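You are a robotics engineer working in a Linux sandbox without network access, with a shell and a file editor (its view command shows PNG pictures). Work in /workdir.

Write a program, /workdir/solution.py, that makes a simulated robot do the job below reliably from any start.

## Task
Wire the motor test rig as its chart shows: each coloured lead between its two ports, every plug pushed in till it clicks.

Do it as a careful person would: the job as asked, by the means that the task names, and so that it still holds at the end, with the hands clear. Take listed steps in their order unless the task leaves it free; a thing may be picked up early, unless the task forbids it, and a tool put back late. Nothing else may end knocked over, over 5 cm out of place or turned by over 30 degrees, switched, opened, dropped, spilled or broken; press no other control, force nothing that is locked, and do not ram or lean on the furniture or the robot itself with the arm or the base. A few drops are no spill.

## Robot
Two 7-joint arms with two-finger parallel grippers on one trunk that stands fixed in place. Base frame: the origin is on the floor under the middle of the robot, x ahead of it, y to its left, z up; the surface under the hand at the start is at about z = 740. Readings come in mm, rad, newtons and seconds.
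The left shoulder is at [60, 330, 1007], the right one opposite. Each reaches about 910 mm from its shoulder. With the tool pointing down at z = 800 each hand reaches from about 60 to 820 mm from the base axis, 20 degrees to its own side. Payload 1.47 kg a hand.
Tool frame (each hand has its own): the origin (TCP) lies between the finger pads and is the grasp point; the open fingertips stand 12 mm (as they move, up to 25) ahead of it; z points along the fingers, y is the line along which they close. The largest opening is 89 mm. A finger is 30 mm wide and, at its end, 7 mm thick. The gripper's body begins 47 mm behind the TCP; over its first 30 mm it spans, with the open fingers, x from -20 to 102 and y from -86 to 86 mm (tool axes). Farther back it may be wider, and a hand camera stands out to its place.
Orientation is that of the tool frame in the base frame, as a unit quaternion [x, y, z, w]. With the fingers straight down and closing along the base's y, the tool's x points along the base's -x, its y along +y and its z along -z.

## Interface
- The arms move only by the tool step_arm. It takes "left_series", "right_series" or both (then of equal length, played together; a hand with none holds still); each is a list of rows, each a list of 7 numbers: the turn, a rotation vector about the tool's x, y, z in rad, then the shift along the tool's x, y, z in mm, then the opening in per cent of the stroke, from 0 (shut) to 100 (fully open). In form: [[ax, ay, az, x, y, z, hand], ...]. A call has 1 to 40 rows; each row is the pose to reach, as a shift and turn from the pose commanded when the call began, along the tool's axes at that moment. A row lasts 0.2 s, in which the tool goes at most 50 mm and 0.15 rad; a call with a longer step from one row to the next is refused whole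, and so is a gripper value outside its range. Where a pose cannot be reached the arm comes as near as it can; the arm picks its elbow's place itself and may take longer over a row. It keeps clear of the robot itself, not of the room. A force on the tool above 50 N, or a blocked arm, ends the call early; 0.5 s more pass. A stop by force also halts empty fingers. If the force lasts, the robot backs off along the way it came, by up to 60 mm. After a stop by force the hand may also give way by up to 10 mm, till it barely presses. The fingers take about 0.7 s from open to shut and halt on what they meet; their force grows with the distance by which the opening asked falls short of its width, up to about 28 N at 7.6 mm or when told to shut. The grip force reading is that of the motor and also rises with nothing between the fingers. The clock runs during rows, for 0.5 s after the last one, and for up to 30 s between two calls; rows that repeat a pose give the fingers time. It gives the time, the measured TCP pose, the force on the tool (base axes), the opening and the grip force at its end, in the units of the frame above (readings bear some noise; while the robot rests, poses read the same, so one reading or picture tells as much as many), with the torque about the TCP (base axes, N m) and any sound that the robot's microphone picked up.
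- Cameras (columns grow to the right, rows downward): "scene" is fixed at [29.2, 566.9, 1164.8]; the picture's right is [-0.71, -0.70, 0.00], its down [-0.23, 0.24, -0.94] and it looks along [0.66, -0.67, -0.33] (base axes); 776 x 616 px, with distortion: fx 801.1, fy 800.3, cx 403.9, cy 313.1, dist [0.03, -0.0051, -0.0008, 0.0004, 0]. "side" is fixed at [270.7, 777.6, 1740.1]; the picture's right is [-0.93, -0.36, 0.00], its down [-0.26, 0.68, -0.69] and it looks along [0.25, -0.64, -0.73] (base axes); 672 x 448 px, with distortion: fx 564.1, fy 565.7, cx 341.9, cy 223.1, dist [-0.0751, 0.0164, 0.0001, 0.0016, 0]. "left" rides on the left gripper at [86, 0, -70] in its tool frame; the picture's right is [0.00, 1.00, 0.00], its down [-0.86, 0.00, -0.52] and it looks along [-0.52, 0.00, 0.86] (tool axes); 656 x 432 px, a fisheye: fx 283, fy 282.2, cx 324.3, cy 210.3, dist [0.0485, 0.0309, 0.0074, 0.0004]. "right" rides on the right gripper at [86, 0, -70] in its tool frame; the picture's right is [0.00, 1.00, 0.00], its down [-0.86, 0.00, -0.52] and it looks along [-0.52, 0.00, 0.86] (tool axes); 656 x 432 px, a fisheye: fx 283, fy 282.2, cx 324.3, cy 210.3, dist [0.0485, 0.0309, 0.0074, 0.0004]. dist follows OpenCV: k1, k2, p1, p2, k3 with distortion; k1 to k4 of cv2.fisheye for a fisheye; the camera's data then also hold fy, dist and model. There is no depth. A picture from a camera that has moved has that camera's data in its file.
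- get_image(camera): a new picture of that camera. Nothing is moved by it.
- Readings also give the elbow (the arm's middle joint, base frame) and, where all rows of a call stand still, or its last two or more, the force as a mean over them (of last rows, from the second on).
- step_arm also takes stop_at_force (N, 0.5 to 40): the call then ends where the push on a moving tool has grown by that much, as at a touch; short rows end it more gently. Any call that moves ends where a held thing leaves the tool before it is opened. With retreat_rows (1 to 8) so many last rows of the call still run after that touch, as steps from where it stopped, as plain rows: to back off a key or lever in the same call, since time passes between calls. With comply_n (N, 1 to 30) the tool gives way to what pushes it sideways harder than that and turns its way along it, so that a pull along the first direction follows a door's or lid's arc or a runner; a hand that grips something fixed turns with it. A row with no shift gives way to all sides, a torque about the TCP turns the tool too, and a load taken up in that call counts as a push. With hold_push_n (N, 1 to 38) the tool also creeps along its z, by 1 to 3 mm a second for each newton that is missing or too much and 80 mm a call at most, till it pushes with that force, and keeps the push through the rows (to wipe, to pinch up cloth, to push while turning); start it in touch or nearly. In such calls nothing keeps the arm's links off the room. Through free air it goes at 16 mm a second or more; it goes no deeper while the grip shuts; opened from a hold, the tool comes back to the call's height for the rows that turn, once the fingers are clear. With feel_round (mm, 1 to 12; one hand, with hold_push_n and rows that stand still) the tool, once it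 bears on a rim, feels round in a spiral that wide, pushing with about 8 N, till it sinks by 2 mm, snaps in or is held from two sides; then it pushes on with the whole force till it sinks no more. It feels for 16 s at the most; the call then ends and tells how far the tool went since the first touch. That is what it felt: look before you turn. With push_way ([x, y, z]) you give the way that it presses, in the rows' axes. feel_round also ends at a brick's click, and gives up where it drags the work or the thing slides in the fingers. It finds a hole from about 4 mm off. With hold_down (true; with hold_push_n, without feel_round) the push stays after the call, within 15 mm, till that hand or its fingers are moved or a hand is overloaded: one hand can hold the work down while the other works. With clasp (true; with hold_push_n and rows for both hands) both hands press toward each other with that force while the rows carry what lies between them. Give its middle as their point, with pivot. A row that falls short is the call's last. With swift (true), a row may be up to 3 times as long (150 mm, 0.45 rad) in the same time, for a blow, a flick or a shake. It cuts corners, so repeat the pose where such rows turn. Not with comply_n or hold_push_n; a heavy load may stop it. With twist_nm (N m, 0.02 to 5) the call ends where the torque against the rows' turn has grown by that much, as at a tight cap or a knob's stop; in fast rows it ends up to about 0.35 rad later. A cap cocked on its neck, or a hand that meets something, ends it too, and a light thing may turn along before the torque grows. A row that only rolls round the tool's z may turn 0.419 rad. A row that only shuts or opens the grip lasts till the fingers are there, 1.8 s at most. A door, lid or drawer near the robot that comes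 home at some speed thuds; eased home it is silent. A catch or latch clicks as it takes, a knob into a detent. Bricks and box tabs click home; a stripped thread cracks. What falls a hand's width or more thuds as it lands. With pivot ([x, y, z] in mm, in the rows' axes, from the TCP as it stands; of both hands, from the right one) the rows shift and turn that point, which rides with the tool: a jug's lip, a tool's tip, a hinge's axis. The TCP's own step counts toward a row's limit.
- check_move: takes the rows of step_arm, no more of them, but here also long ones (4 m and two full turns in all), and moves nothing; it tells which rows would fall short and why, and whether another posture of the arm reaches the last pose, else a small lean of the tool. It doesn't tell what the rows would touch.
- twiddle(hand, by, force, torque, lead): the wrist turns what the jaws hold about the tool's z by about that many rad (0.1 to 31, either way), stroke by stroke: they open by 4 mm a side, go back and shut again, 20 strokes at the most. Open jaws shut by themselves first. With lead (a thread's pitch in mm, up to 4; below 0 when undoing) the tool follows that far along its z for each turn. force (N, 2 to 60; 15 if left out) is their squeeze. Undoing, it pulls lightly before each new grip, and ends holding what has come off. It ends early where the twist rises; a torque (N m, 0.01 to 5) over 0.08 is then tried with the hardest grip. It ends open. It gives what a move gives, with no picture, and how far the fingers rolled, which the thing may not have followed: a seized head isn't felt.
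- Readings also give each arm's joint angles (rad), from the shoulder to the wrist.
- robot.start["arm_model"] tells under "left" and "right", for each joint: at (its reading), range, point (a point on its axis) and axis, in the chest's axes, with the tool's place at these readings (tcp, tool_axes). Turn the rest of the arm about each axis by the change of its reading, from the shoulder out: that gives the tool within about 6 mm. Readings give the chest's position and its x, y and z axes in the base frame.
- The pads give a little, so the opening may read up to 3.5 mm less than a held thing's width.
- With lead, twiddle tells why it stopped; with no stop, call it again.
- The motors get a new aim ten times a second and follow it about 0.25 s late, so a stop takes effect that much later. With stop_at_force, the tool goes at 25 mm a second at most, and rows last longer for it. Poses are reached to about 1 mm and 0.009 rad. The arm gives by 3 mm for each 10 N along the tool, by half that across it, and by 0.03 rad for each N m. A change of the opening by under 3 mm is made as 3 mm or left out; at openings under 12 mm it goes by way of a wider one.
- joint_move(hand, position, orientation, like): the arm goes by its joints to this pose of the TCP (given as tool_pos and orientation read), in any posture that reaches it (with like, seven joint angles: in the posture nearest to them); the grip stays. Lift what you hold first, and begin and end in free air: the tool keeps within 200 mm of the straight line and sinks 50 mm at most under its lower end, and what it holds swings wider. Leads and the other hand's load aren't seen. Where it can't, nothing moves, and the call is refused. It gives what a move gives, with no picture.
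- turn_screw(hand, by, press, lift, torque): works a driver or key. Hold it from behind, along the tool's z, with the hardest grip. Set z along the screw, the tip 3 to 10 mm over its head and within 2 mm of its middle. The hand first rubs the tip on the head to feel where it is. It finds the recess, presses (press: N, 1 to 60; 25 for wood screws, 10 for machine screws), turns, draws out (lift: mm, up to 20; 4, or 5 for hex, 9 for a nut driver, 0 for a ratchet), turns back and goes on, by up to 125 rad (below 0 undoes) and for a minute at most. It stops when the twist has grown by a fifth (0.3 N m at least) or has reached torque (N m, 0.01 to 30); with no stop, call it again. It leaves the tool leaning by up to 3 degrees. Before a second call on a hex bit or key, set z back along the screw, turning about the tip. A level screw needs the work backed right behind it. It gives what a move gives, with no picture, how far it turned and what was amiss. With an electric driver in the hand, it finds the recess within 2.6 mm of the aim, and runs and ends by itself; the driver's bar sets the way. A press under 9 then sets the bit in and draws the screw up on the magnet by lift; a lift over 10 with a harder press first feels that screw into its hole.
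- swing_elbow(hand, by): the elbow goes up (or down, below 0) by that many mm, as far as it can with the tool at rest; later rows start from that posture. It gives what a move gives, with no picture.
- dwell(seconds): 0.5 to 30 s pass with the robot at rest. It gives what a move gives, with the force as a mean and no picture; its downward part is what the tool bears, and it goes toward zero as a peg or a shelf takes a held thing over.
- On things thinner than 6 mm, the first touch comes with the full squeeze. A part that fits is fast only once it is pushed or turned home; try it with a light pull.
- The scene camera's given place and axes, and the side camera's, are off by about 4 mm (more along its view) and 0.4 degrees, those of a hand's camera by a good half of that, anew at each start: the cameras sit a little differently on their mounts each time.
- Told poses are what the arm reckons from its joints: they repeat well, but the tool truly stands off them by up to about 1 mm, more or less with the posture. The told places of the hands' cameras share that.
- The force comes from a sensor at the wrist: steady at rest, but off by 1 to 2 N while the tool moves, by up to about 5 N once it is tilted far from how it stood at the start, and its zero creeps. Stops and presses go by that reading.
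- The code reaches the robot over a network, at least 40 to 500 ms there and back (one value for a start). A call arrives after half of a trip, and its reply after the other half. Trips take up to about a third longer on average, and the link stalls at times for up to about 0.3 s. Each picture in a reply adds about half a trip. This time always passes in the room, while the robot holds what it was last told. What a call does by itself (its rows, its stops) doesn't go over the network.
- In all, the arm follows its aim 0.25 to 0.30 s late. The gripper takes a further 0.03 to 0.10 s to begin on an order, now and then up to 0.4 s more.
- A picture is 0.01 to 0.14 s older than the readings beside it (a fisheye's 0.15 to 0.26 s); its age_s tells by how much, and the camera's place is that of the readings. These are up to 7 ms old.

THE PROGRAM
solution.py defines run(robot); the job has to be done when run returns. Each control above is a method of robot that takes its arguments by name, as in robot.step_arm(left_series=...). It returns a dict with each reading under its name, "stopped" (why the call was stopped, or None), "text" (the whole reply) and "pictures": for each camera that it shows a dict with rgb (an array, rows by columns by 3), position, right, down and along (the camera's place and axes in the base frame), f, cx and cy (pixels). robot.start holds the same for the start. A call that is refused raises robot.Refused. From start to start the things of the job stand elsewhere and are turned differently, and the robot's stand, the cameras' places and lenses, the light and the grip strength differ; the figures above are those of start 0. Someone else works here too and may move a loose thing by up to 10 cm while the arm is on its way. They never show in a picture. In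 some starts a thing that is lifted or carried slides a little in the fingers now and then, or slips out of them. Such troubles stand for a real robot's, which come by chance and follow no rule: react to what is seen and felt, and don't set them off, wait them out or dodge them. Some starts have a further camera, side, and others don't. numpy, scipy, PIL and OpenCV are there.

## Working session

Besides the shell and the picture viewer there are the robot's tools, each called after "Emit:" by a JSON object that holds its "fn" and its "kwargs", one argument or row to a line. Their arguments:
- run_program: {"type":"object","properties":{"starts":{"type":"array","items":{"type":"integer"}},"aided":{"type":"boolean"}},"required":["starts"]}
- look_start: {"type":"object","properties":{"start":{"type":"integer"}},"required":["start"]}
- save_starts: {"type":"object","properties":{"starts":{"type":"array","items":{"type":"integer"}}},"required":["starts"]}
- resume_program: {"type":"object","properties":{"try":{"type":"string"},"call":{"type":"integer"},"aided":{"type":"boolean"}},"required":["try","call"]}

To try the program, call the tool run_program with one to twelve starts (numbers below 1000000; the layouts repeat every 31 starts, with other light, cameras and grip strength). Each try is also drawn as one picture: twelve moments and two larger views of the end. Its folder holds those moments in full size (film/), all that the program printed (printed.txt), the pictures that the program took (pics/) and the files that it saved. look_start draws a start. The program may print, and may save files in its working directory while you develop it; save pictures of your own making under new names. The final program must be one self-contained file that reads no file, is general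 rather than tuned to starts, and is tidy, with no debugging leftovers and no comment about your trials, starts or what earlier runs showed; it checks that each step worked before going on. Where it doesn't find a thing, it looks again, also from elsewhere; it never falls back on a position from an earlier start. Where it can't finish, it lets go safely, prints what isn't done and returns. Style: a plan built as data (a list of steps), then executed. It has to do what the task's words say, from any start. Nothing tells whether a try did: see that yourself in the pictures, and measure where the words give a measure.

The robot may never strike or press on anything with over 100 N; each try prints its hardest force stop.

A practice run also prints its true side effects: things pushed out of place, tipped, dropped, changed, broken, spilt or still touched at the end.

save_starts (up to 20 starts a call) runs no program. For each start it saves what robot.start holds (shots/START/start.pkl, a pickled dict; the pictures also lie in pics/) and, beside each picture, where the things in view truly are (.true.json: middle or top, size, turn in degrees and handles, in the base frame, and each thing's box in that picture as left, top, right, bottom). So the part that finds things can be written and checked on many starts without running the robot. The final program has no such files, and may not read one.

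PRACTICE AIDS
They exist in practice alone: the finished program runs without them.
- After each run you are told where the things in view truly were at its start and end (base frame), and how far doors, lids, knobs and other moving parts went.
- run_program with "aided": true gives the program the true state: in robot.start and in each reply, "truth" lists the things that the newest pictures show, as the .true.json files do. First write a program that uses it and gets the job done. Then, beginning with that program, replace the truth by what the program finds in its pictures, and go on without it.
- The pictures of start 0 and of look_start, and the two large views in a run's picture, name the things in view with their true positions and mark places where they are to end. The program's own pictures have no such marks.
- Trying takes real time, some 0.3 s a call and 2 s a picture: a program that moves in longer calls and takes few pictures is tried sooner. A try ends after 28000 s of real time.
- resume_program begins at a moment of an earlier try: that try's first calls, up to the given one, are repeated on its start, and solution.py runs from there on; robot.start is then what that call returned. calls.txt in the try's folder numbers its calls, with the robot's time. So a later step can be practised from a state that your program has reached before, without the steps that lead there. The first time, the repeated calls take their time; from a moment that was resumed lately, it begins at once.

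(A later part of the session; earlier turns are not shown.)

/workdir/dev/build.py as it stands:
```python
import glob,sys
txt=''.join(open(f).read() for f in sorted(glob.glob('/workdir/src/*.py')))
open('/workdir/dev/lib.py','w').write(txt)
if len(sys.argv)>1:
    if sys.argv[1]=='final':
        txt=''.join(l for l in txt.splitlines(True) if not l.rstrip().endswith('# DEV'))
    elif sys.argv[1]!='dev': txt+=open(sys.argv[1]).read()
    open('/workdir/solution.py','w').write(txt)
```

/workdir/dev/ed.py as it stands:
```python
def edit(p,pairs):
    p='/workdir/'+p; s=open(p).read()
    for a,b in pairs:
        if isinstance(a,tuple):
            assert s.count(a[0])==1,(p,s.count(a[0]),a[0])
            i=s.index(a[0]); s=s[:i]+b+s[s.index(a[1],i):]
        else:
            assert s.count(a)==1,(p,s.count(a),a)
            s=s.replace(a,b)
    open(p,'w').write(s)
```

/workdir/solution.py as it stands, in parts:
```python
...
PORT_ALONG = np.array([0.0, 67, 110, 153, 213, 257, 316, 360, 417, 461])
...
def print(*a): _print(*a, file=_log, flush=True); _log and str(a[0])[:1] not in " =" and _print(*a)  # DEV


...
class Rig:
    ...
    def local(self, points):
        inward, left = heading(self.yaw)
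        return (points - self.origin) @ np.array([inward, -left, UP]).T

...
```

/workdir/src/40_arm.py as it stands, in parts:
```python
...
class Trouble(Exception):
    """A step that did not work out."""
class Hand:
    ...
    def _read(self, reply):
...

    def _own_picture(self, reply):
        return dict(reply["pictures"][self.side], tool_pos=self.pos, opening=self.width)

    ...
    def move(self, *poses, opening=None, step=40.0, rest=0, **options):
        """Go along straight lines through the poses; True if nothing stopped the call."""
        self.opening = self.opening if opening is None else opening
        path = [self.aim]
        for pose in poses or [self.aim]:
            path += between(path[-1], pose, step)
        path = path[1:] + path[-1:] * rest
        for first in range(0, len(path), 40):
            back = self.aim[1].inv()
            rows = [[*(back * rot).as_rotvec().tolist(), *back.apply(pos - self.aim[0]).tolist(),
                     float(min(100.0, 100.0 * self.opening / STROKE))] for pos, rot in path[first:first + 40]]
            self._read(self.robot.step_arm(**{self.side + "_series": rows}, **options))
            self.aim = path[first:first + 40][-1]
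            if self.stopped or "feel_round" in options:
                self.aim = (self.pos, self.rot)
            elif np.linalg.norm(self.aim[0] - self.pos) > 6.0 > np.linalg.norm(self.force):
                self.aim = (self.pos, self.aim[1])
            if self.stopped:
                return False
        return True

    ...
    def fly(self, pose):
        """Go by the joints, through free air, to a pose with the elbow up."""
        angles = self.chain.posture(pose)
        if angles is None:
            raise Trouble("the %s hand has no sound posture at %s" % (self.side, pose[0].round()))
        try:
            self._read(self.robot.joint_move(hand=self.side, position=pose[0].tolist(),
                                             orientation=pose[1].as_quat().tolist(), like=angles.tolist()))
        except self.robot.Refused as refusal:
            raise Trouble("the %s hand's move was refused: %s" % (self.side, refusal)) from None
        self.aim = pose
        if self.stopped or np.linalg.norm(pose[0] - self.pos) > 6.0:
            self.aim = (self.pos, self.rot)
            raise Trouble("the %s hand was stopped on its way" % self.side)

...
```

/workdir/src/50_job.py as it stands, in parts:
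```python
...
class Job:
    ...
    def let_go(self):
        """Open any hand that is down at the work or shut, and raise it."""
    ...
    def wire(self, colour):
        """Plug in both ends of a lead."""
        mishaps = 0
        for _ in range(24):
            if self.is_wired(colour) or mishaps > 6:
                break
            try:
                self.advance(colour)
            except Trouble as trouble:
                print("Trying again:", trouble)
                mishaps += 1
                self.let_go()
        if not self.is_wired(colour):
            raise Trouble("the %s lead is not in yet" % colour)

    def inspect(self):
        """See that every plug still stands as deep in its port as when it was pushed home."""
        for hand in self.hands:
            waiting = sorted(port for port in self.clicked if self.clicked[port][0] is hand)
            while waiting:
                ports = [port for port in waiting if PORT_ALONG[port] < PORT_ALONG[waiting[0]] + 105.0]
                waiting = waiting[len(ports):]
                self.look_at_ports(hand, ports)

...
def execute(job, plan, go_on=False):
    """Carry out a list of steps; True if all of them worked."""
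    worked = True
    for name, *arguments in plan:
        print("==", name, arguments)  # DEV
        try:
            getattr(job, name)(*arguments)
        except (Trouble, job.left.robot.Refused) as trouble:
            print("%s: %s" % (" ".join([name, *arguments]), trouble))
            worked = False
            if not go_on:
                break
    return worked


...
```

```bash
cd /workdir; sed -n 200,262p src/50_job.py; cat src/35_cord.py
```

```text
        return next((hand for hand in self.nearer_first(middle) if self.can_wire(hand, plug, port)), None)

    def pairs(self, colour):
        """The loose plugs with their ports, left to left and right to right, first the side that the lead moves to."""
        plugs = sorted(self.loose[colour], key=lambda plug: -plug.place[1])
        ports = [port for port in self.chart[colour] if port not in self.standing]
        offsets = [self.rig.local(plug.place)[1] for plug in plugs]
        if len(plugs) < 2:
            return [(plug, min(ports, key=lambda port: abs(PORT_ALONG[port] - offsets[0]))) for plug in plugs]

        def drawback(end):
            crossing = (PORT_ALONG[ports[end]] - offsets[1 - end]) * (1, -1)[end]
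            hindered = plugs[end].room < PLUG_ROOM or self.hand_for(plugs[end], ports[end]) is None
            return 0.1 * crossing + 100.0 * (crossing > -15.0) + 50.0 * hindered

        return [(plugs[end], ports[end]) for end in sorted((0, 1), key=drawback)]

    def cord_grasps(self, hand, plug, cord, gaps):
        """Places where a hand can take a plug's cord: (drawback, mm from the plug, pose, opening)."""
        line = np.vstack([plug.point(np.array([-16.0, -20.0])), cord])
        for index in range(4, len(line) - 4, 2):
            toward = line[index - 4] - line[index + 4]
            yaw = np.degrees(np.arctan2(toward[1], toward[0]))
            offsets = (line[index - 4:index + 5] - line[index]) @ heading(yaw)[1]
            spot, bend = line[index] + heading(yaw)[1] * (offsets.max() + offsets.min()) / 2, np.ptp(offsets)
            room = finger_room(gaps, line[abs(np.arange(len(line)) - index) > 8], spot, yaw) - bend / 2
            opening = np.clip(room - FINGER_THICK + BOOT_RADIUS, 13.0, 20.0) + bend
            drawback = (1.5 * index + 60.0 * max(0.0, CORD_ROOM - room) - 5.0 * min(room, 22.0) + 20.0 * bend
                        + 250.0 * times_near(spot, self.tugged[plug.colour]))
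            for turn in sorted((yaw, yaw + 180.0), key=lambda turn: abs(wrap(turn))):
                pose = table_pose(spot, turn, 0.0)
                if self.clear(pose, opening) and hand.chain.allows(raised(pose, LOOK_HEIGHT), pose):
                    yield drawback, 4.0 * (index - 2), pose, opening
                    break

    def plan_tug(self, hand, view, plug, port):
        """Where to take a plug's cord and where to draw it, so that the plug comes to lie free and in reach."""
        cord = trace_cord([view], plug, 230.0)
        off_wired, off_things, off_all = surroundings(view, plug, cord, set(self.standing.values()) - {plug.colour})
        wanted = 20.0 + 25.0 * min(len(self.tugged[plug.colour]), 3)
        shifts = grid(span(-260, 60, 10), span(-180, 180, 10), [0])
        options = []
        for drawback, length, grasp, opening in self.cord_grasps(hand, plug, cord, off_all):
            spot = np.r_[grasp[0][:2], LYING]
            places, axes = dragged(plug, spot, length, shifts)
            depth, along, _ = self.rig.local(places).T
            moved = np.linalg.norm(places - plug.place, axis=1)
            possible = (moved > 12.0) & (depth < -55.0) & (depth > -330.0) & (along > -90.0) & (along < PORT_ALONG[-1] + 110.0)
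            possible &= self.rig.local(spot + shifts)[:, 1] > -130.0
            for other in set(self.chart[plug.colour]) & set(self.standing):
                anchor = self.rig.point(BOOT_END - BODY_HALF, PORT_ALONG[other])
                possible &= np.linalg.norm(spot + shifts - anchor, axis=1) < CORD_LENGTH - length - 40.0
            doubt = min(0.1 * length, 10.0)
            gaps = off_things(places[:, None] + axes[:, None] * np.linspace(-26, 20 + 2 * doubt, 9)[:, None]).min(1)
            passing = off_wired(spot + shifts[:, None] * np.linspace(0.1, 1.0, 24)[:, None]).min(1)
            cost = (drawback + np.linalg.norm(shifts * (0.6, 1.0, 0.0), axis=1) + 3.0 * np.maximum(wanted - moved, 0.0)
                    + 14.0 * np.maximum(25.0 + doubt - gaps, 0.0) + 60.0 * (1.0 - axes @ heading(plug.yaw)[0])
                    + 500.0 * ramp(passing, 12.0, 4.0))
            for k in [k for k in np.argsort(cost) if possible[k]][:40]:
                landed = Plug(plug.colour, places[k], np.degrees(np.arctan2(axes[k, 1], axes[k, 0])))
                landed.note = "at %d open %.0f move %s gap %.0f pass %.0f cost %.0f" % (length, opening, shifts[k, :2], gaps[k], passing[k], cost[k])  # DEV
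                options.append((cost[k], grasp, opening, shifted(grasp, shifts[k]), landed))
        for _, grasp, opening, end, landed in sorted(options, key=lambda option: option[0])[:300]:
# ---------------------------------------------------------------- cords
def trace_cord(views, plug, length):
    """Points 4 mm apart on the middle line of the cord that leaves a plug, as far as it can be followed."""
    turns = np.radians(span(-24, 24, 6))
    paths, bearings, scores = plug.point(BOOT_END)[None, None], np.radians([plug.yaw + 180.0]), np.zeros(1)
    for count in range(1, int(length / 4) + 1):
        bearings = (bearings[:, None] + turns).ravel()
        forward = np.stack([np.cos(bearings), np.sin(bearings), 0 * bearings], -1)
        points = np.repeat(paths[:, -1], len(turns), axis=0) + 4.0 * forward
        points[:, 2] = max(TABLE + CORD_RADIUS, LYING - 0.5 * count)
        samples = points[:, None] + np.cross(UP, forward)[:, None] * np.array([-1.5, 0.0, 1.5])[:, None]
        shown = colours_at(views, samples, [plug.colour])[0][plug.colour].mean(1)
        scores = (scores[:, None] - 2.0 * turns ** 2).ravel() + shown
        order = np.argsort(-scores)
        cells = np.round(np.c_[points[order, :2] / 1.5, bearings[order] / 0.15])
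        keep = order[np.sort(np.unique(cells, axis=0, return_index=True)[1])[:150]]
        paths = np.concatenate([paths[keep // len(turns)], points[keep, None]], axis=1)
        bearings, scores = bearings[keep], scores[keep]
    shown = colours_at(views, paths[0], [plug.colour])[0][plug.colour]
    path = paths[0, :np.argmax(np.cumsum(shown - 0.2)) + 1]
    path[1:-1] = (path[:-2] + 2 * path[1:-1] + path[2:]) / 4
    return path


def distances(points, others):
    return np.linalg.norm(points[:, None, :2] - others[:, :2], axis=-1)


def hanging_loop(rig, ports):
    """Where a lead will roughly hang once it is plugged in."""
    first, last = PORT_ALONG[list(ports)]
    turn = np.radians(span(0, 180, 3))
    depth = 0.45 * np.sqrt(max(CORD_LENGTH ** 2 - (last - first) ** 2, 0.0))
    return rig.point(BOOT_END - BODY_HALF - depth * np.sin(turn), (first + last - (last - first) * np.cos(turn)) / 2, 0 * turn)


def best_order(views, rig, chart, plugs):
    """The order of the leads in which the fewest are dragged along, hemmed in or covered by those before them."""
    bodies, lines, shown = {}, {}, {}
    for colour in COLOURS:
        bodies[colour] = [plug.point(span(-20, 14, 4)) for plug in plugs[colour]]
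        cords = [trace_cord(views, plug, CORD_LENGTH / 2) for plug in plugs[colour]]
        lines[colour] = np.vstack(bodies[colour] + cords + [np.full((1, 3), 1e4 * (1 + len(lines)))])
        values = colours_at(views, lines[colour], [colour])[0][colour]
        shown[colour] = values / max(np.median(values), 0.1)
    harm = {}
    for first, later in itertools.permutations(COLOURS, 2):
        gaps = distances(lines[first], lines[later])
        crossings = np.argwhere((gaps < 3.0) & (gaps == ndimage.minimum_filter(gaps, 7)))
        beneath = any(shown[first][one] < shown[later][other] for one, other in crossings)
        hemmed_in = sum(distances(body, lines[later]).min() < 19.0 for body in bodies[first])
        covered = sum(ramp(distances(body, hanging_loop(rig, chart[first])).min(), 30.0, 12.0) for body in bodies[later])
        harm[first, later] = 3.0 * beneath + hemmed_in + covered
        if harm[first, later] > 0.5: print("  harm", first, later, beneath, hemmed_in, round(covered, 1))  # DEV
    return min(itertools.permutations(COLOURS), key=lambda order: sum(map(harm.get, itertools.combinations(order, 2))))


def side_room(view, plug):
    """How far the table is bare on both sides of a plug's middle line, where the fingers go."""
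    ahead, left = grid(span(-24, 9, 3), np.r_[span(-30, -10, 0.5), span(10, 30, 0.5)]).T
    taken = lookup(view.seen - view.maps["thing"], view.pixels(plug.point(ahead, left))) < 0.45
    return np.r_[abs(left[taken]), 30.0].min()


def clearance(view, bare, plug, own):
    """A function that tells how far points round a plug are from where a view's map of bare table is low.

    The lines in own, each given with its radius, count as bare."""
    cell, low = 1.5, plug.place[:2] - (330.0, 270.0)
    xs, ys = low[0] + span(0, 450, cell), low[1] + span(0, 540, cell)
    taken = bare(view.pixels(grid(xs, ys, [TABLE + 2 * CORD_RADIUS]))) < 0.45
    taken = taken.reshape(len(xs), len(ys)).astype(np.uint8)
    for line, radius in own:
        corners = np.round((line[:, 1::-1] - low[::-1]) / cell).astype(np.int32)
        cv2.polylines(taken, [corners], False, 0, int(2 * (radius + 3.0) / cell))
    taken = cv2.morphologyEx(taken, cv2.MORPH_OPEN, np.ones((2, 2), np.uint8))
    gaps = cell * np.minimum(cv2.distanceTransform(1 - taken, cv2.DIST_L2, 3), 40.0 / cell)
    return lambda points: 40.0 - lookup(40.0 - gaps, (points[..., 1::-1] - low[::-1]) / cell)


def surroundings(view, plug, cord, wired_colours):
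    """Three functions that tell how far points are from the leads that are plugged in, from anything but this plug
    and its cord, and from either of these or what the view does not show."""
    lead = [(plug.point(span(BOOT_END, 26, 5)), BODY_RADIUS), (cord, CORD_RADIUS)]
    ends = [(plug.point(np.array(ends)), BOOT_RADIUS - 2.0) for ends in ((BOOT_END, -BODY_HALF), (BODY_HALF, 26.0))]
    wired = sum((view.maps[colour] for colour in wired_colours), 0.0 * view.seen)
    off_wired = clearance(view, lambda pixels: 0.85 - lookup(wired, pixels), plug, ends)
    off_things = clearance(view, lambda pixels: 1.0 - lookup(view.maps["thing"], pixels), plug, lead)
    off_unseen = clearance(view, lambda pixels: lookup(view.seen - view.maps["thing"], pixels), plug, lead)
    return off_wired, off_things, lambda points: np.minimum(off_wired(points), off_unseen(points))


def finger_room(gaps, others, spot, yaw):
    """How far the table is bare on both sides of a spot, all along the fingers; others are points to keep off as well."""
    axes = np.array(heading(yaw))
    offsets = grid(span(-FINGER_HALF - 3, FINGER_HALF + 3, 3), span(-30, 30, 1))
    taken = np.vstack([offsets[gaps(spot + offsets @ axes) < 1.0], (others - spot) @ axes.T, [(0.0, 30.0)]])
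    return abs(taken[abs(taken[:, 0]) < FINGER_HALF + 4, 1]).min()


def dragged(plug, spot, length, shifts):
    """Where a plug ends and which way it points, for each shift of a spot this far along its cord.

    A short piece of cord carries the plug along stiffly; a longer one first straightens and then tows it."""
    boot, nose = (np.tile(plug.point(ahead), (len(shifts), 1)) for ahead in (BOOT_END, 4.0))
    if length < 20.0:
        return plug.place + shifts, unit(nose - boot)
    for share in np.linspace(0.05, 1.0, 20):
        leash = spot + share * shifts - boot
        boot = boot + leash * np.maximum(1.0 - length / np.linalg.norm(leash, axis=1, keepdims=True), 0.0)
        nose = boot + (4.0 - BOOT_END) * unit(nose - boot)
    return boot - BOOT_END * unit(nose - boot), unit(nose - boot)
```

```bash
cd /workdir; cat src/10_view.py src/20_rig.py src/30_plug.py
```

```text
# ---------------------------------------------------------------- pictures
class Lens:
    """A hand's fisheye camera; it turns points in the camera's axes into pixels and back."""

    def __init__(self, picture):
        self.focal = np.array([picture["f"], picture["fy"]])
        self.centre = np.array([picture["cx"], picture["cy"]])
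        self.dist = np.asarray(picture["dist"], float)
        rows, columns = picture["rgb"].shape[:2]
        plane = (np.stack(np.meshgrid(np.arange(columns), np.arange(rows)), -1) - self.centre) / self.focal
        radius = np.maximum(np.linalg.norm(plane, axis=-1), 1e-9)
        angles = np.linspace(0.0, 1.5, 600)
        angle = np.interp(radius, self._bend(angles), angles)
        self.rays = np.dstack([plane * (np.sin(angle) / radius)[..., None], np.cos(angle)])
        self.field = angle < 1.06

    def _bend(self, angle):
        return angle * np.polyval(np.r_[self.dist[::-1], 1.0], angle * angle)

    def pixels(self, points):
        radius = np.maximum(np.hypot(points[..., 0], points[..., 1]), 1e-9)
        bent = self._bend(np.minimum(np.arctan2(radius, points[..., 2]), 1.5))
        return points[..., :2] * (bent / radius)[..., None] * self.focal + self.centre


def lookup(image, pixels):
    """Interpolated values of a picture at any array of pixels; 0 outside it."""
    flat = pixels.reshape(-1, 2).astype(np.float32)
    padded = np.pad(flat, ((0, -len(flat) % 1024), (0, 0))).reshape(-1, 1024, 2)
    values = cv2.remap(image, padded, None, cv2.INTER_LINEAR)
    return values.reshape((-1,) + image.shape[2:])[:len(flat)].reshape(pixels.shape[:-1] + image.shape[2:])


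def picture_axes(picture):
    return np.array([picture["right"], picture["down"], picture["along"]], float)


class HandCamera:
    """The camera on a hand, with its place on the mount."""

    def __init__(self, picture, tool_rot):
        self.lens = Lens(picture)
        self.axes = tool_rot.inv().apply(picture_axes(picture))
        self.told = tool_rot.inv().apply(picture["position"] - picture["tool_pos"])
        self.place = self.told.copy()

    def pixels(self, tool_points, place=None):
        return self.lens.pixels((tool_points - (self.place if place is None else place)) @ self.axes.T)

    def calibrate(self, pictures):
        """Find the camera's place on the hand from the outline of the open fingers."""
        grey = np.mean([picture["rgb"][..., 1] for picture in pictures], axis=0).astype(np.float32)
        grey = np.log(cv2.GaussianBlur(grey, (0, 0), 1.0) + 5.0)
        points, normals = [], []
        for (first, last, normal), side in itertools.product(FINGER_EDGES, (1, -1)):
            points.append(np.linspace(first, last, 12) * (1, side, 1))
            normals.append(np.tile(np.multiply(normal, (0.7, 0.7 * side, 0.7)), (12, 1)))
        points, normals = np.vstack(points), np.vstack(normals)

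        def contrast(place):
            outside = lookup(grey, self.pixels(points + normals, place))
            return np.clip(outside - lookup(grey, self.pixels(points - normals, place)), -0.3, 0.6).mean(-1)

        places = self.told + grid(span(-8, 8, 1), span(-7, 7, 1), span(-8, 8, 1))
        self.place = climb(contrast, places[contrast(places[:, None]).argmax()], (0.5, 0.5, 0.5))

    def unhidden(self, opening):
        """The pixels that the hand itself does not cover."""
        half, tip = opening / 2, tip_ahead(opening)
        parts = [grid((-17, 17), (half - 1, half + 10), (tip + 1.5, tip - 45)),
                 grid((-14, 14), (half - 1, half + 22), (tip - 29, tip - 60)),
                 np.vstack([grid((-14, 16), (half - 1, half + 24), (tip - 38, tip - 55)),
                            grid((-14, 16), (4, 38 + 0.55 * half), (-44, -48))])]
        hidden = np.zeros(self.lens.field.shape, np.uint8)
        for part, side in itertools.product(parts, (1, -1)):
            outline = np.round(self.pixels(part * (1, side, 1))).astype(np.int32)
            cv2.fillConvexPoly(hidden, cv2.convexHull(outline), 1)
        hidden[int(self.pixels(np.array([30.0, 0.0, -43.0]))[1]):] = 1
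        return self.lens.field & (cv2.dilate(hidden, np.ones((3, 3), np.uint8)) == 0)


class View:
    """One picture of a hand's camera, sorted into the table and the five colours of the leads."""

    def __init__(self, camera, picture):
        self.lens = camera.lens
        self.axes = picture_axes(picture)
        self.origin = picture["tool_pos"] + self.axes.T @ camera.axes @ camera.place
        self.seen = camera.unhidden(picture["opening"]).astype(np.float32)
        self.rgb = picture["rgb"].astype(np.float32)
        self.grey = np.log(cv2.GaussianBlur(self.rgb.mean(-1), (0, 0), 0.5) + 6.0)
        self._sort_colours()

    def _sort_colours(self):
        """Colours are judged against the green of the table round them, which takes out light and colour cast."""
        smooth = cv2.GaussianBlur(self.rgb, (0, 0), 0.7) + 4.0
        logs = np.log(cv2.GaussianBlur(smooth, (0, 0), 0.8))
        tint = logs[..., ::2] - logs[..., 1:2]
        rays = self.lens.rays[::4, ::4] @ self.axes
        ground = self.origin + rays * ((TABLE - self.origin[2]) / np.minimum(rays[..., 2], -1e-3))[..., None]
        bench = (self.seen[::4, ::4] > 0) & (ground[..., 0] > 250) & (ground[..., 0] < 690) & (abs(ground[..., 1]) < 450)
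        tint = tint - np.median(tint[::4, ::4][bench], axis=0)
        table = cv2.erode((abs(tint).max(-1) < 0.15) * self.seen, np.ones((3, 3), np.uint8))

        def around(image):
            small = cv2.resize(image, None, fx=0.125, fy=0.125, interpolation=cv2.INTER_AREA)
            small = cv2.GaussianBlur(small, (0, 0), 3.0) + 0.02 * cv2.GaussianBlur(small, (0, 0), 15.0)
            return cv2.resize(small, image.shape[1::-1]) + 1e-9

        self.ratio = smooth * around(table)[..., None] / around(smooth * table[..., None])
        red, green, blue = np.moveaxis(self.ratio, -1, 0)
        redness, blueness = np.log(red / green), np.log(blue / green)
        yellowish = ramp(-blueness, 0.1, 0.3)
        reddish = ramp(redness, 0.55, 0.8) * ramp(blueness + 0.4 * redness, -0.1, 0.2)
        bluish = ramp(blueness - redness, 0.1, 0.3)
        greyish = (1 - yellowish) * (1 - reddish) * (1 - bluish)
        tinge = np.log(cv2.GaussianBlur(0.75 * red + 0.25 * blue, (0, 0), 0.7) / cv2.GaussianBlur(green, (0, 0), 0.7))
        maps = {"yellow": ramp((red + green) / 2 - blue, 0.2, 1.1) * yellowish * (1 - reddish),
                "red": ramp(red - green, 0.3, 1.3) * reddish,
                "blue": ramp(blue - red, 0.2, 0.9) * bluish,
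                "white": ramp(green + np.minimum(tinge, 0.3), 1.25, 1.95) * ramp(tinge, 0.08, 0.2) * greyish,
                "black": (ramp(1 - green + np.minimum(tinge, 0.3), 0.22, 0.6) * ramp(tinge, 0.03, 0.13)
                          * ramp(red, 1.35, 1.05) * greyish)}
        maps["thing"] = np.maximum.reduce([ramp(tinge, 0.12, 0.26), ramp(blueness - redness, 0.2, 0.45), *maps.values()])
        self.maps = {name: (image * self.seen).astype(np.float32) for name, image in maps.items()}

    def pixels(self, points):
        return self.lens.pixels((points - self.origin) @ self.axes.T)


def colours_at(views, points, names):
    """How much of each colour the views show at these points, and how many of the views see them."""
    totals, count = {name: 0.0 for name in names}, 0.0
    for view in views:
        pixels = view.pixels(points)
        count = count + lookup(view.seen, pixels)
        for name in names:
            totals[name] = totals[name] + lookup(view.maps[name], pixels)
    return {name: total / np.maximum(count, 0.5) for name, total in totals.items()}, count


# ---------------------------------------------------------------- the rig and its chart
@dataclass
class Rig:
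    """The place of the leftmost port, and the yaw of the way into the ports."""
    origin: np.ndarray
    yaw: float

    def point(self, depth=0.0, along=0.0, height=0.0):
        inward, left = heading(self.yaw)
        return (self.origin + np.multiply.outer(depth, inward) - np.multiply.outer(along, left)
                + np.multiply.outer(height, UP))

    def local(self, points):
        inward, left = heading(self.yaw)
        return (points - self.origin) @ np.array([inward, -left, UP]).T

    def off_boxes(self, points, margin):
        depth, along, _ = np.moveaxis(self.local(points), -1, 0)
        return (depth < -margin) | (along < BOXES[0][0] - 30.0) | (along > BOXES[-1][1] + 30.0)


def find_boxes(views):
    """The rig's rough place from the colours of its boxes, or None."""
    marks = []
    for first, last, colour in BOXES:
        for along in np.linspace(first + 6, last - 6, 4):
            marks += [((0, along, -32), "thing", 1), ((-9, along, -PORT_HEIGHT), "thing", -1)]
            if colour:
                marks += [((0, along, height), colour, 1) for height in (-8, 8)]
        if colour:
            marks += [((0, along, height), colour, -1) for along in (first - 7, last + 7) for height in (-8, 8)]
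    local, signs = np.array([m[0] for m in marks], float), np.array([m[2] for m in marks])
    names = np.array([m[1] for m in marks])

    def match(places, yaw):
        points = Rig(np.array([0.0, 0.0, TABLE + PORT_HEIGHT]), yaw).point(*local.T) + places[:, None]
        found, _ = colours_at(views, points, set(names))
        return sum((found[name] * signs)[:, names == name].sum(1) for name in found) / (signs > 0).sum()

    places = grid(span(600, 800, 5), span(0, 380, 5), [0])
    score, place, yaw = max(((s.max(), places[s.argmax()], yaw) for yaw in span(-9, 9, 3) for s in [match(places, yaw)]),
                            key=lambda found: found[0])
    x, y, yaw = climb(lambda p: match(np.array([[p[0], p[1], 0.0]]), p[2])[0], (place[0], place[1], yaw), (3, 3, 1))
    return Rig(np.array([x, y, TABLE + PORT_HEIGHT]), yaw) if score > 0.3 else None


def hole_contrast(views, rig, shifts):
    """How much darker the ports' holes are than their rims, for each shift of the rig and each port."""
    turn = np.radians(span(0, 330, 30))
    total, count = 0.0, 0.0
    for view in views:
        grey = []
        for radii in (PORT_RADIUS[:, None] + 0.8, PORT_RADIUS[:, None] * 0.45):
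            ring = rig.point(0.0, PORT_ALONG[:, None] + radii * np.cos(turn), radii * np.sin(turn))
            grey.append(lookup(view.grey, view.pixels(ring + shifts[:, None, None])))
        middle = rig.point(along=PORT_ALONG)
        weight = (lookup(view.seen, view.pixels(middle + shifts[:, None])) > 0.99) * (
            200.0 / np.linalg.norm(middle - view.origin, axis=-1)) ** 4
        step = np.clip(grey[0] - grey[1].mean(-1, keepdims=True), -0.5, 0.8)
        total, count = total + weight * (step.mean(-1) - 0.5 * step.std(-1)), count + weight
    return total / np.maximum(count, 0.3)


def find_ports(views, rough):
    """The rig's exact place from the holes of its ports, or None."""
    middle = PORT_ALONG[-1] / 2

    def turned(yaw):
        return Rig(rough.point(along=middle) + middle * heading(yaw)[1], yaw)

    shifts = grid(span(-10, 10, 1), span(-8, 8, 1), [0])
    _, shift, yaw = max(((s.max(), shifts[s.argmax()], yaw) for yaw in rough.yaw + span(-2, 2, 0.4)
                         for s in [hole_contrast(views, turned(yaw), shifts).sum(1)]), key=lambda found: found[0])
    x, y, yaw = climb(lambda p: hole_contrast(views, turned(p[2]), np.array([[p[0], p[1], 0.0]])).sum(),
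                      (*shift[:2], yaw), (0.7, 0.7, 0.2))
    rig = Rig(turned(yaw).origin + (x, y, 0.0), yaw)
    holes = hole_contrast(views, rig, np.zeros((1, 3)))[0]
    print("  holes", holes.round(2), rig.origin, round(yaw, 2))  # DEV
    return rig if (holes > 0.05).sum() >= 5 else None


def chart_inks(view, rig):
    """What the line from each port of the chart takes from the paper's colour, and whether the view sees it."""
    us, vs, lean = span(-20, 500, 1), span(-50, 50, 2), np.radians(CHART_LEAN)
    v, u = np.meshgrid(vs, us, indexing="ij")
    pixels = view.pixels(rig.point(CHART_DEPTH + v * np.sin(lean), u, CHART_HEIGHT + v * np.cos(lean)))
    board = ndimage.uniform_filter(lookup(view.rgb, pixels), (9, 3, 1))
    seen = ndimage.minimum_filter(lookup(view.seen, pixels), (9, 27)) > 0.99
    paper = np.minimum(np.roll(board, 12, axis=1), np.roll(board, -12, axis=1))
    seen &= paper.min(-1) > 0.6 * np.percentile(board.min(-1), 80)
    ink = (1.0 - board / np.maximum(paper, 1.0)) * seen[..., None]
    fits = grid(span(15, 100, 1), span(0.74, 0.83, 0.004))
    columns = np.round(fits[:, :1] + fits[:, 1:] * PORT_ALONG - us[0]).astype(int)
    score = np.clip(ink.max(-1), 0.0, 1.0)[:, columns].sum(-1)
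    row, fit = np.unravel_index(score.argmax(), score.shape)
    print("  chart", vs[row], fits[fit], score.max().round(2))  # DEV
    return ink[row, columns[fit]], seen[row, columns[fit]] & (score.max() > 2.0)


def read_chart(views, rig):
    """The two ports of each colour, or None if the views leave a doubt."""
    readings = [chart_inks(view, rig) for view in views]
    colours = []
    for port in range(len(PORT_ALONG)):
        inks = [ink[port] for ink, seen in readings if seen[port]]
        if not inks:
            return None
        ink = np.mean(inks, axis=0)
        print("  ink", ink.round(2))  # DEV
        colours.append("white" if ink.max() < 0.27 else max(INKS, key=lambda name: ink @ unit(np.array(INKS[name]))))
    chart = {colour: tuple(port for port, name in enumerate(colours) if name == colour) for colour in COLOURS}
    return chart if all(len(ports) == 2 for ports in chart.values()) else None


# ---------------------------------------------------------------- plugs
@dataclass
class Plug:
    """A plug: the middle of its body, the yaw of its pin and how well the pictures bear it out."""
    colour: str
    place: np.ndarray
    yaw: float
    match: float = 0.0
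    room: float = np.inf

    def point(self, ahead=0.0, left=0.0, up=0.0):
        forward, sideways = heading(self.yaw)
        return (self.place + np.multiply.outer(ahead, forward) + np.multiply.outer(left, sideways)
                + np.multiply.outer(up, UP))

    def __str__(self):
        return "%s plug at (%.0f, %.0f, %.0f), yaw %.0f" % (self.colour, *self.place, self.yaw) + " m%.2f" % self.match


def outline(origin, rays, place, axis, colour, blur):
    """How much of each ray meets a plug's body, boot and pin, and how far along the axis it passes."""
    cosine = rays @ axis
    sine = np.sqrt(np.maximum(1 - cosine ** 2, 1e-6))
    offset = origin - place
    across = abs(rays @ np.cross(offset, axis)) / sine
    along = (offset @ axis - cosine * (rays @ offset)) / sine ** 2

    def cylinder(radius, first, last):
        reach = np.sqrt(np.maximum(radius ** 2 - across ** 2, 0.0)) * abs(cosine) / sine
        depth = np.minimum(radius - across, np.minimum(along + reach - first, last - along + reach) * sine)
        return ramp(depth, -blur, blur)

    body = cylinder(BODY_RADIUS, -BODY_HALF, BODY_HALF)
    boot = cylinder(BOOT_RADIUS, BOOT_END, -BODY_HALF)
    pin = cylinder(PIN_RADIUS[colour], BODY_HALF, BODY_HALF + PIN_LENGTH[colour])
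    boot, pin = np.where(cosine > 0, boot, boot * (1 - body)), np.where(cosine > 0, pin * (1 - body), pin)
    return body * (1 - boot) * (1 - pin), boot, pin, along, across


def plug_match(views, rig, plug):
    """A function that tells how well a plug of this colour near this place agrees with the views (1 at best)."""
    patches, least = [], 1.0
    for view in views:
        rays = view.lens.rays @ view.axes
        way = plug.place - view.origin
        distance = np.linalg.norm(way)
        near = (rays @ (way / distance) > np.cos(34.0 / distance)) & (view.seen > 0)
        ground = view.origin + rays[near] * ((TABLE - view.origin[2]) / np.minimum(rays[near][:, 2:], -1e-3))
        near[near] = rig.off_boxes(ground, 1.0)
        if near.sum() > 0.3 * np.pi * (34.0 / distance * view.lens.focal[0]) ** 2:
            own, black = view.maps[plug.colour][near], view.maps["black"][near]
            other = np.maximum.reduce([view.maps[name][near] for name in COLOURS if name not in (plug.colour, "black")])
            patches.append((view.origin, rays[near], own, black, other, 1.2 * distance / view.lens.focal[0]))
            least += 200.0 * (view.lens.focal[0] / distance) ** 2

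    def match(place, axis):
        gain = size = 0.0
        for origin, rays, own, black, other, blur in patches:
            body, boot, pin, along, across = outline(origin, rays, place, axis, plug.colour, blur)
            rim = (ramp(across, 10.0, 9.0) * ramp(along, BOOT_END - 1, BOOT_END + 2) * ramp(along, 32.0, 30.0)
                   * (1 - body - boot - pin))
            gain += (body * (2 * own + 0.7 * other - 1) + boot * (2 * black + 0.7 * other - 1) - rim * own).sum()
            if plug.colour == "black":
                gain -= (pin * own).sum() * 0.3
            else:
                gain -= ((boot + pin) * own).sum()
            size += (body + boot).sum()
        return gain / max(size, least)

    return match


def fit_plug(views, rig, guess):
    match = plug_match(views, rig, guess)
    x, y, yaw = climb(lambda p: match(np.array([p[0], p[1], guess.place[2]]), heading(p[2])[0]),
                      (*guess.place[:2], guess.yaw), (1.5, 1.5, 4))
    place = np.array([x, y, guess.place[2]])
    return Plug(guess.colour, place, wrap(yaw), match(place, heading(yaw)[0]))


def plug_in_port(view, rig, port, colour):
    """The plug that stands in a port as a view from above shows it, or None."""
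    home = Plug(colour, rig.point(-BODY_HALF, PORT_ALONG[port]), rig.yaw)
    match, inward = plug_match([view], rig, home), heading(rig.yaw)[0]
    places = home.point(*grid(span(-12, 3, 1.5), (-2, 0, 2)).T)
    plug = fit_plug([view], rig, Plug(colour, max(places, key=lambda place: match(place, inward)), rig.yaw))
    depth, along, _ = rig.local(plug.place)
    print("  port", port, plug, "gap %.1f side %.1f" % (-BODY_HALF - depth, along - PORT_ALONG[port]))  # DEV
    inside = depth > -BODY_HALF - PIN_LENGTH[colour] and abs(along - PORT_ALONG[port]) < 5.0
    return plug if plug.match > 0.25 and inside and abs(wrap(plug.yaw - rig.yaw)) < 15.0 else None


def find_plugs(views, rig, colour):
    """The plugs of this colour that lie on the table, the surest first."""
    xs, ys = rig.origin[0] + span(-440, 30, 1.5), rig.origin[1] - span(-165, WALL_ALONG - 30, 1.5)
    points = grid(xs, ys, [LYING])
    found, _ = colours_at(views, points, [colour])
    plan = (found[colour] * rig.off_boxes(points, 5.0)).reshape(len(xs), len(ys)).astype(np.float32)
    thick = cv2.GaussianBlur(cv2.erode(cv2.GaussianBlur(plan, (0, 0), 0.8), np.ones((3, 3), np.uint8)), (0, 0), 3.0)
    peaks = np.argwhere((thick == ndimage.maximum_filter(thick, 13)) & (thick > 0.25))
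    peaks = sorted(peaks, key=lambda peak: -thick[tuple(peak)])[:8]

    body, flanks = grid(span(-11, 11, 3.7), (-3.5, 0, 3.5)), grid(span(-10, 10, 5), (-10, 10))
    boot, waist, front = grid((-21, -18), (-1.5, 1.5)), grid((-23, -20), (-7.5, 7.5)), grid((20, 24, 33, 37), (-4, 0, 4))
    cord = grid((-29, -33, -37), [0])
    marks = np.vstack([body, flanks, boot, waist, front, cord])
    own = np.concatenate([np.full(len(part), weight / len(part)) for part, weight in (
        (body, 1.0), (flanks, -0.5), (boot, 0.0 if colour == "black" else -0.3), (waist, -0.3), (front, -0.6), (cord, 0.3))])
    dark = np.concatenate([np.zeros(len(body) + len(flanks)), np.full(len(boot), 0.3 / len(boot)),
                           np.zeros(len(waist) + len(front) + len(cord))])
    plugs = []
    for row, column in peaks:
        places = grid(xs[row] + span(-8, 8, 2), ys[column] + span(-8, 8, 2), [LYING])
        yaws = span(0, 352, 8)
        offsets = np.array([Plug(colour, np.zeros(3), yaw).point(*marks.T) for yaw in yaws])
        found, _ = colours_at(views, places[:, None, None] + offsets, {colour, "black"})
        score = found[colour] @ own + found["black"] @ dark
        place, yaw = np.unravel_index(score.argmax(), score.shape)
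        if score.max() > 0.4:
            plugs.append(fit_plug(views, rig, Plug(colour, places[place], yaws[yaw])))
    kept = []
    for plug in sorted(plugs, key=lambda plug: -plug.match):
        possible = rig.off_boxes(plug.point(np.array([BOOT_END, BODY_HALF + PIN_LENGTH[colour]])), -4.0).all()
        if plug.match > 0.15 and possible and not any(overlap(plug, other) for other in kept):
            kept.append(plug)
    return kept


def plug_edges(colour):
    """Points on the edges that a plug shows from above and ahead, and the way across the edge at each."""
    radius, tip = PIN_RADIUS[colour], BODY_HALF + PIN_LENGTH[colour]
    edges = []
    for ahead, size, turns in ((BODY_HALF, BODY_RADIUS, (7, 20, 40, 60, 120, 135)), (BODY_HALF, radius, (15, 40)),
                               (-BODY_HALF, BODY_RADIUS, (7, 20, 40, 50, 60)), (BOOT_END, BOOT_RADIUS, (15, 40, 55))):
        edges += [(ahead, size * s, size * c, -0.8 * c, 0.5 * s, 0.6 * c) for c, s, _ in (heading(turn)[0] for turn in turns)]
    for size, places in ((radius, np.linspace(BODY_HALF + 5, tip - radius, 3)), (BODY_RADIUS, (10, 13)), (BOOT_RADIUS, (-23, -20))):
        edges += [(ahead, size, 0, 0, 1, 0) for ahead in places]
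    for c, s, _ in (heading(turn)[0] for turn in (7, 20, 45)):
        edges.append((tip - radius + 0.85 * radius * c, radius * s, -0.5 * radius * c, 0.85 * c, s, -0.5 * c))
    edges = np.vstack([edges, np.multiply(edges, (1, -1, 1, 1, -1, 1))])
    return edges[:, :3], unit(edges[:, 3:])


def held_place(ahead, droop):
    """How far a held body's middle lies ahead of the TCP and above it, if its nose was tipped down on the table."""
    tilt = np.radians(droop)
    return GRIP_BACK + ahead, -GRIP_DROP + BODY_HALF * abs(np.sin(tilt)) - BODY_RADIUS * (1 - np.cos(tilt))


def find_hold(view, tcp, yaw, colour):
    """How much farther ahead than planned a plug sits between the fingers, and how far its nose is tipped down."""
    grey = np.minimum(view.ratio, 2.0).mean(-1, keepdims=True)
    vivid = grey + 5.0 * (np.minimum(view.ratio, 2.0) - grey)
    points, across = plug_edges(colour)
    ahead, left, droop = grid(span(-14, 8, 0.5), span(-0.6, 0.6, 0.3), span(-8, 30, 1)).T[..., None]
    (x, z), cosine, sine = held_place(ahead, droop), np.cos(np.radians(droop)), np.sin(np.radians(droop))
    # The edges of a plug's round ends blur inward, so that it looks farther from the camera than it is.
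    x, z = x - 0.8, z - 4.0
    sides = []
    for u, v, w in ((points + 0.5 * across).T, (points - 0.5 * across).T):
        places = Plug(colour, tcp, yaw).point(x + u * cosine + w * sine, left + v, z + w * cosine - u * sine)
        sides.append(lookup(vivid, view.pixels(places)))
    best = np.tanh(np.linalg.norm(sides[0] - sides[1], axis=-1)).mean(-1).argmax()
    return ahead[best, 0], droop[best, 0]


def overlap(one, other):
    marks = span(-12, 12, 4)
    return np.linalg.norm(one.point(marks)[:, None] - other.point(marks), axis=-1).min() < 7.0
```

```bash
cd /workdir/dev && cat > e90.py <<'EOF'
from ed import edit
edit('src/30_plug.py',[
('''        return "%s plug at (%.0f, %.0f, %.0f), yaw %.0f" % (self.colour, *self.place, self.yaw) + " m%.2f" % self.match
''','''        return "%s plug at (%.0f, %.0f) y%.0f m%.2f" % (self.colour, *self.place[:2], self.yaw, self.match)  # DEV
        return "%s plug at (%.0f, %.0f)" % (self.colour, *self.place[:2])
''')])
edit('src/40_arm.py',[
('''            self._read(self.robot.step_arm(**{self.side + "_series": rows}, **options))
''','''            self._call(self.robot.step_arm, **{self.side + "_series": rows}, **options)
'''),
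('''        try:
            self._read(self.robot.joint_move(hand=self.side, position=pose[0].tolist(),
                                             orientation=pose[1].as_quat().tolist(), like=angles.tolist()))
        except self.robot.Refused as refusal:
            raise Trouble("the %s hand's move was refused: %s" % (self.side, refusal)) from None
''','''        self._call(self.robot.joint_move, hand=self.side, position=pose[0].tolist(),
                   orientation=pose[1].as_quat().tolist(), like=angles.tolist())
'''),
('''    def _own_picture(self, reply):
''','''    def _call(self, control, **arguments):
        try:
            self._read(control(**arguments))
        except self.robot.Refused as refusal:
            raise Trouble("the %s hand's move was refused: %s" % (self.side, refusal)) from None

    def _own_picture(self, reply):
'''),
])
edit('src/50_job.py',[
('''            possible = (moved > 12.0) & (depth < -55.0) & (depth > -330.0) & (along > -90.0) & (along < PORT_ALONG[-1] + 110.0)
            possible &= self.rig.local(spot + shifts)[:, 1] > -130.0
''','''            possible = (moved > 12.0) & (depth < -55.0) & (depth > -330.0) & (along > -90.0) & (along < PORT_ALONG[-1] + 110.0)
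            possible &= (self.rig.local(spot + shifts)[:, :2] > (-465.0, -130.0)).all(1)
'''),
('''        except (Trouble, job.left.robot.Refused) as trouble:
            print("%s: %s" % (" ".join([name, *arguments]), trouble))
''','''        except (Trouble, ArithmeticError, LookupError, ValueError) as trouble:
            import traceback; isinstance(trouble, Trouble) or print("BUG " + traceback.format_exc())  # DEV
            print("%s: %s" % (" ".join([name, *arguments]), trouble))
'''),
('''        """Plug in both ends of a lead."""
        mishaps = 0
''','''        """Plug in both ends of a lead."""
        self.let_go()
        mishaps = 0
'''),
('''        """See that every plug still stands as deep in its port as when it was pushed home."""
''','''        """See that every plug still stands as deep in its port as when it was pushed home."""
        self.let_go()
'''),
])
EOF
python e90.py && python build.py final && cd .. && python -m pyflakes solution.py; awk 'length>125{print FILENAME": "FNR": "length}' solution.py; for c in $(grep -oE "\b[A-Z][A-Z_]{2,}\b" solution.py | sort | uniq -c | awk '$1==1{print $2}'); do echo -n "$c "; done; python dev/build.py dev
```

```text
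solution.py: 487: 126
solution.py: 488: 132
solution.py: 557: 127
solution.py: 972: 131
solution.py: 1118: 127
solution.py: 1172: 130
AUX DRIVE INTER_AREA INTER_LINEAR MAIN MORPH_OPEN MOTOR OUT PULSE SENSOR STOP ZXY 
python3.13: No module named pyflakes
```

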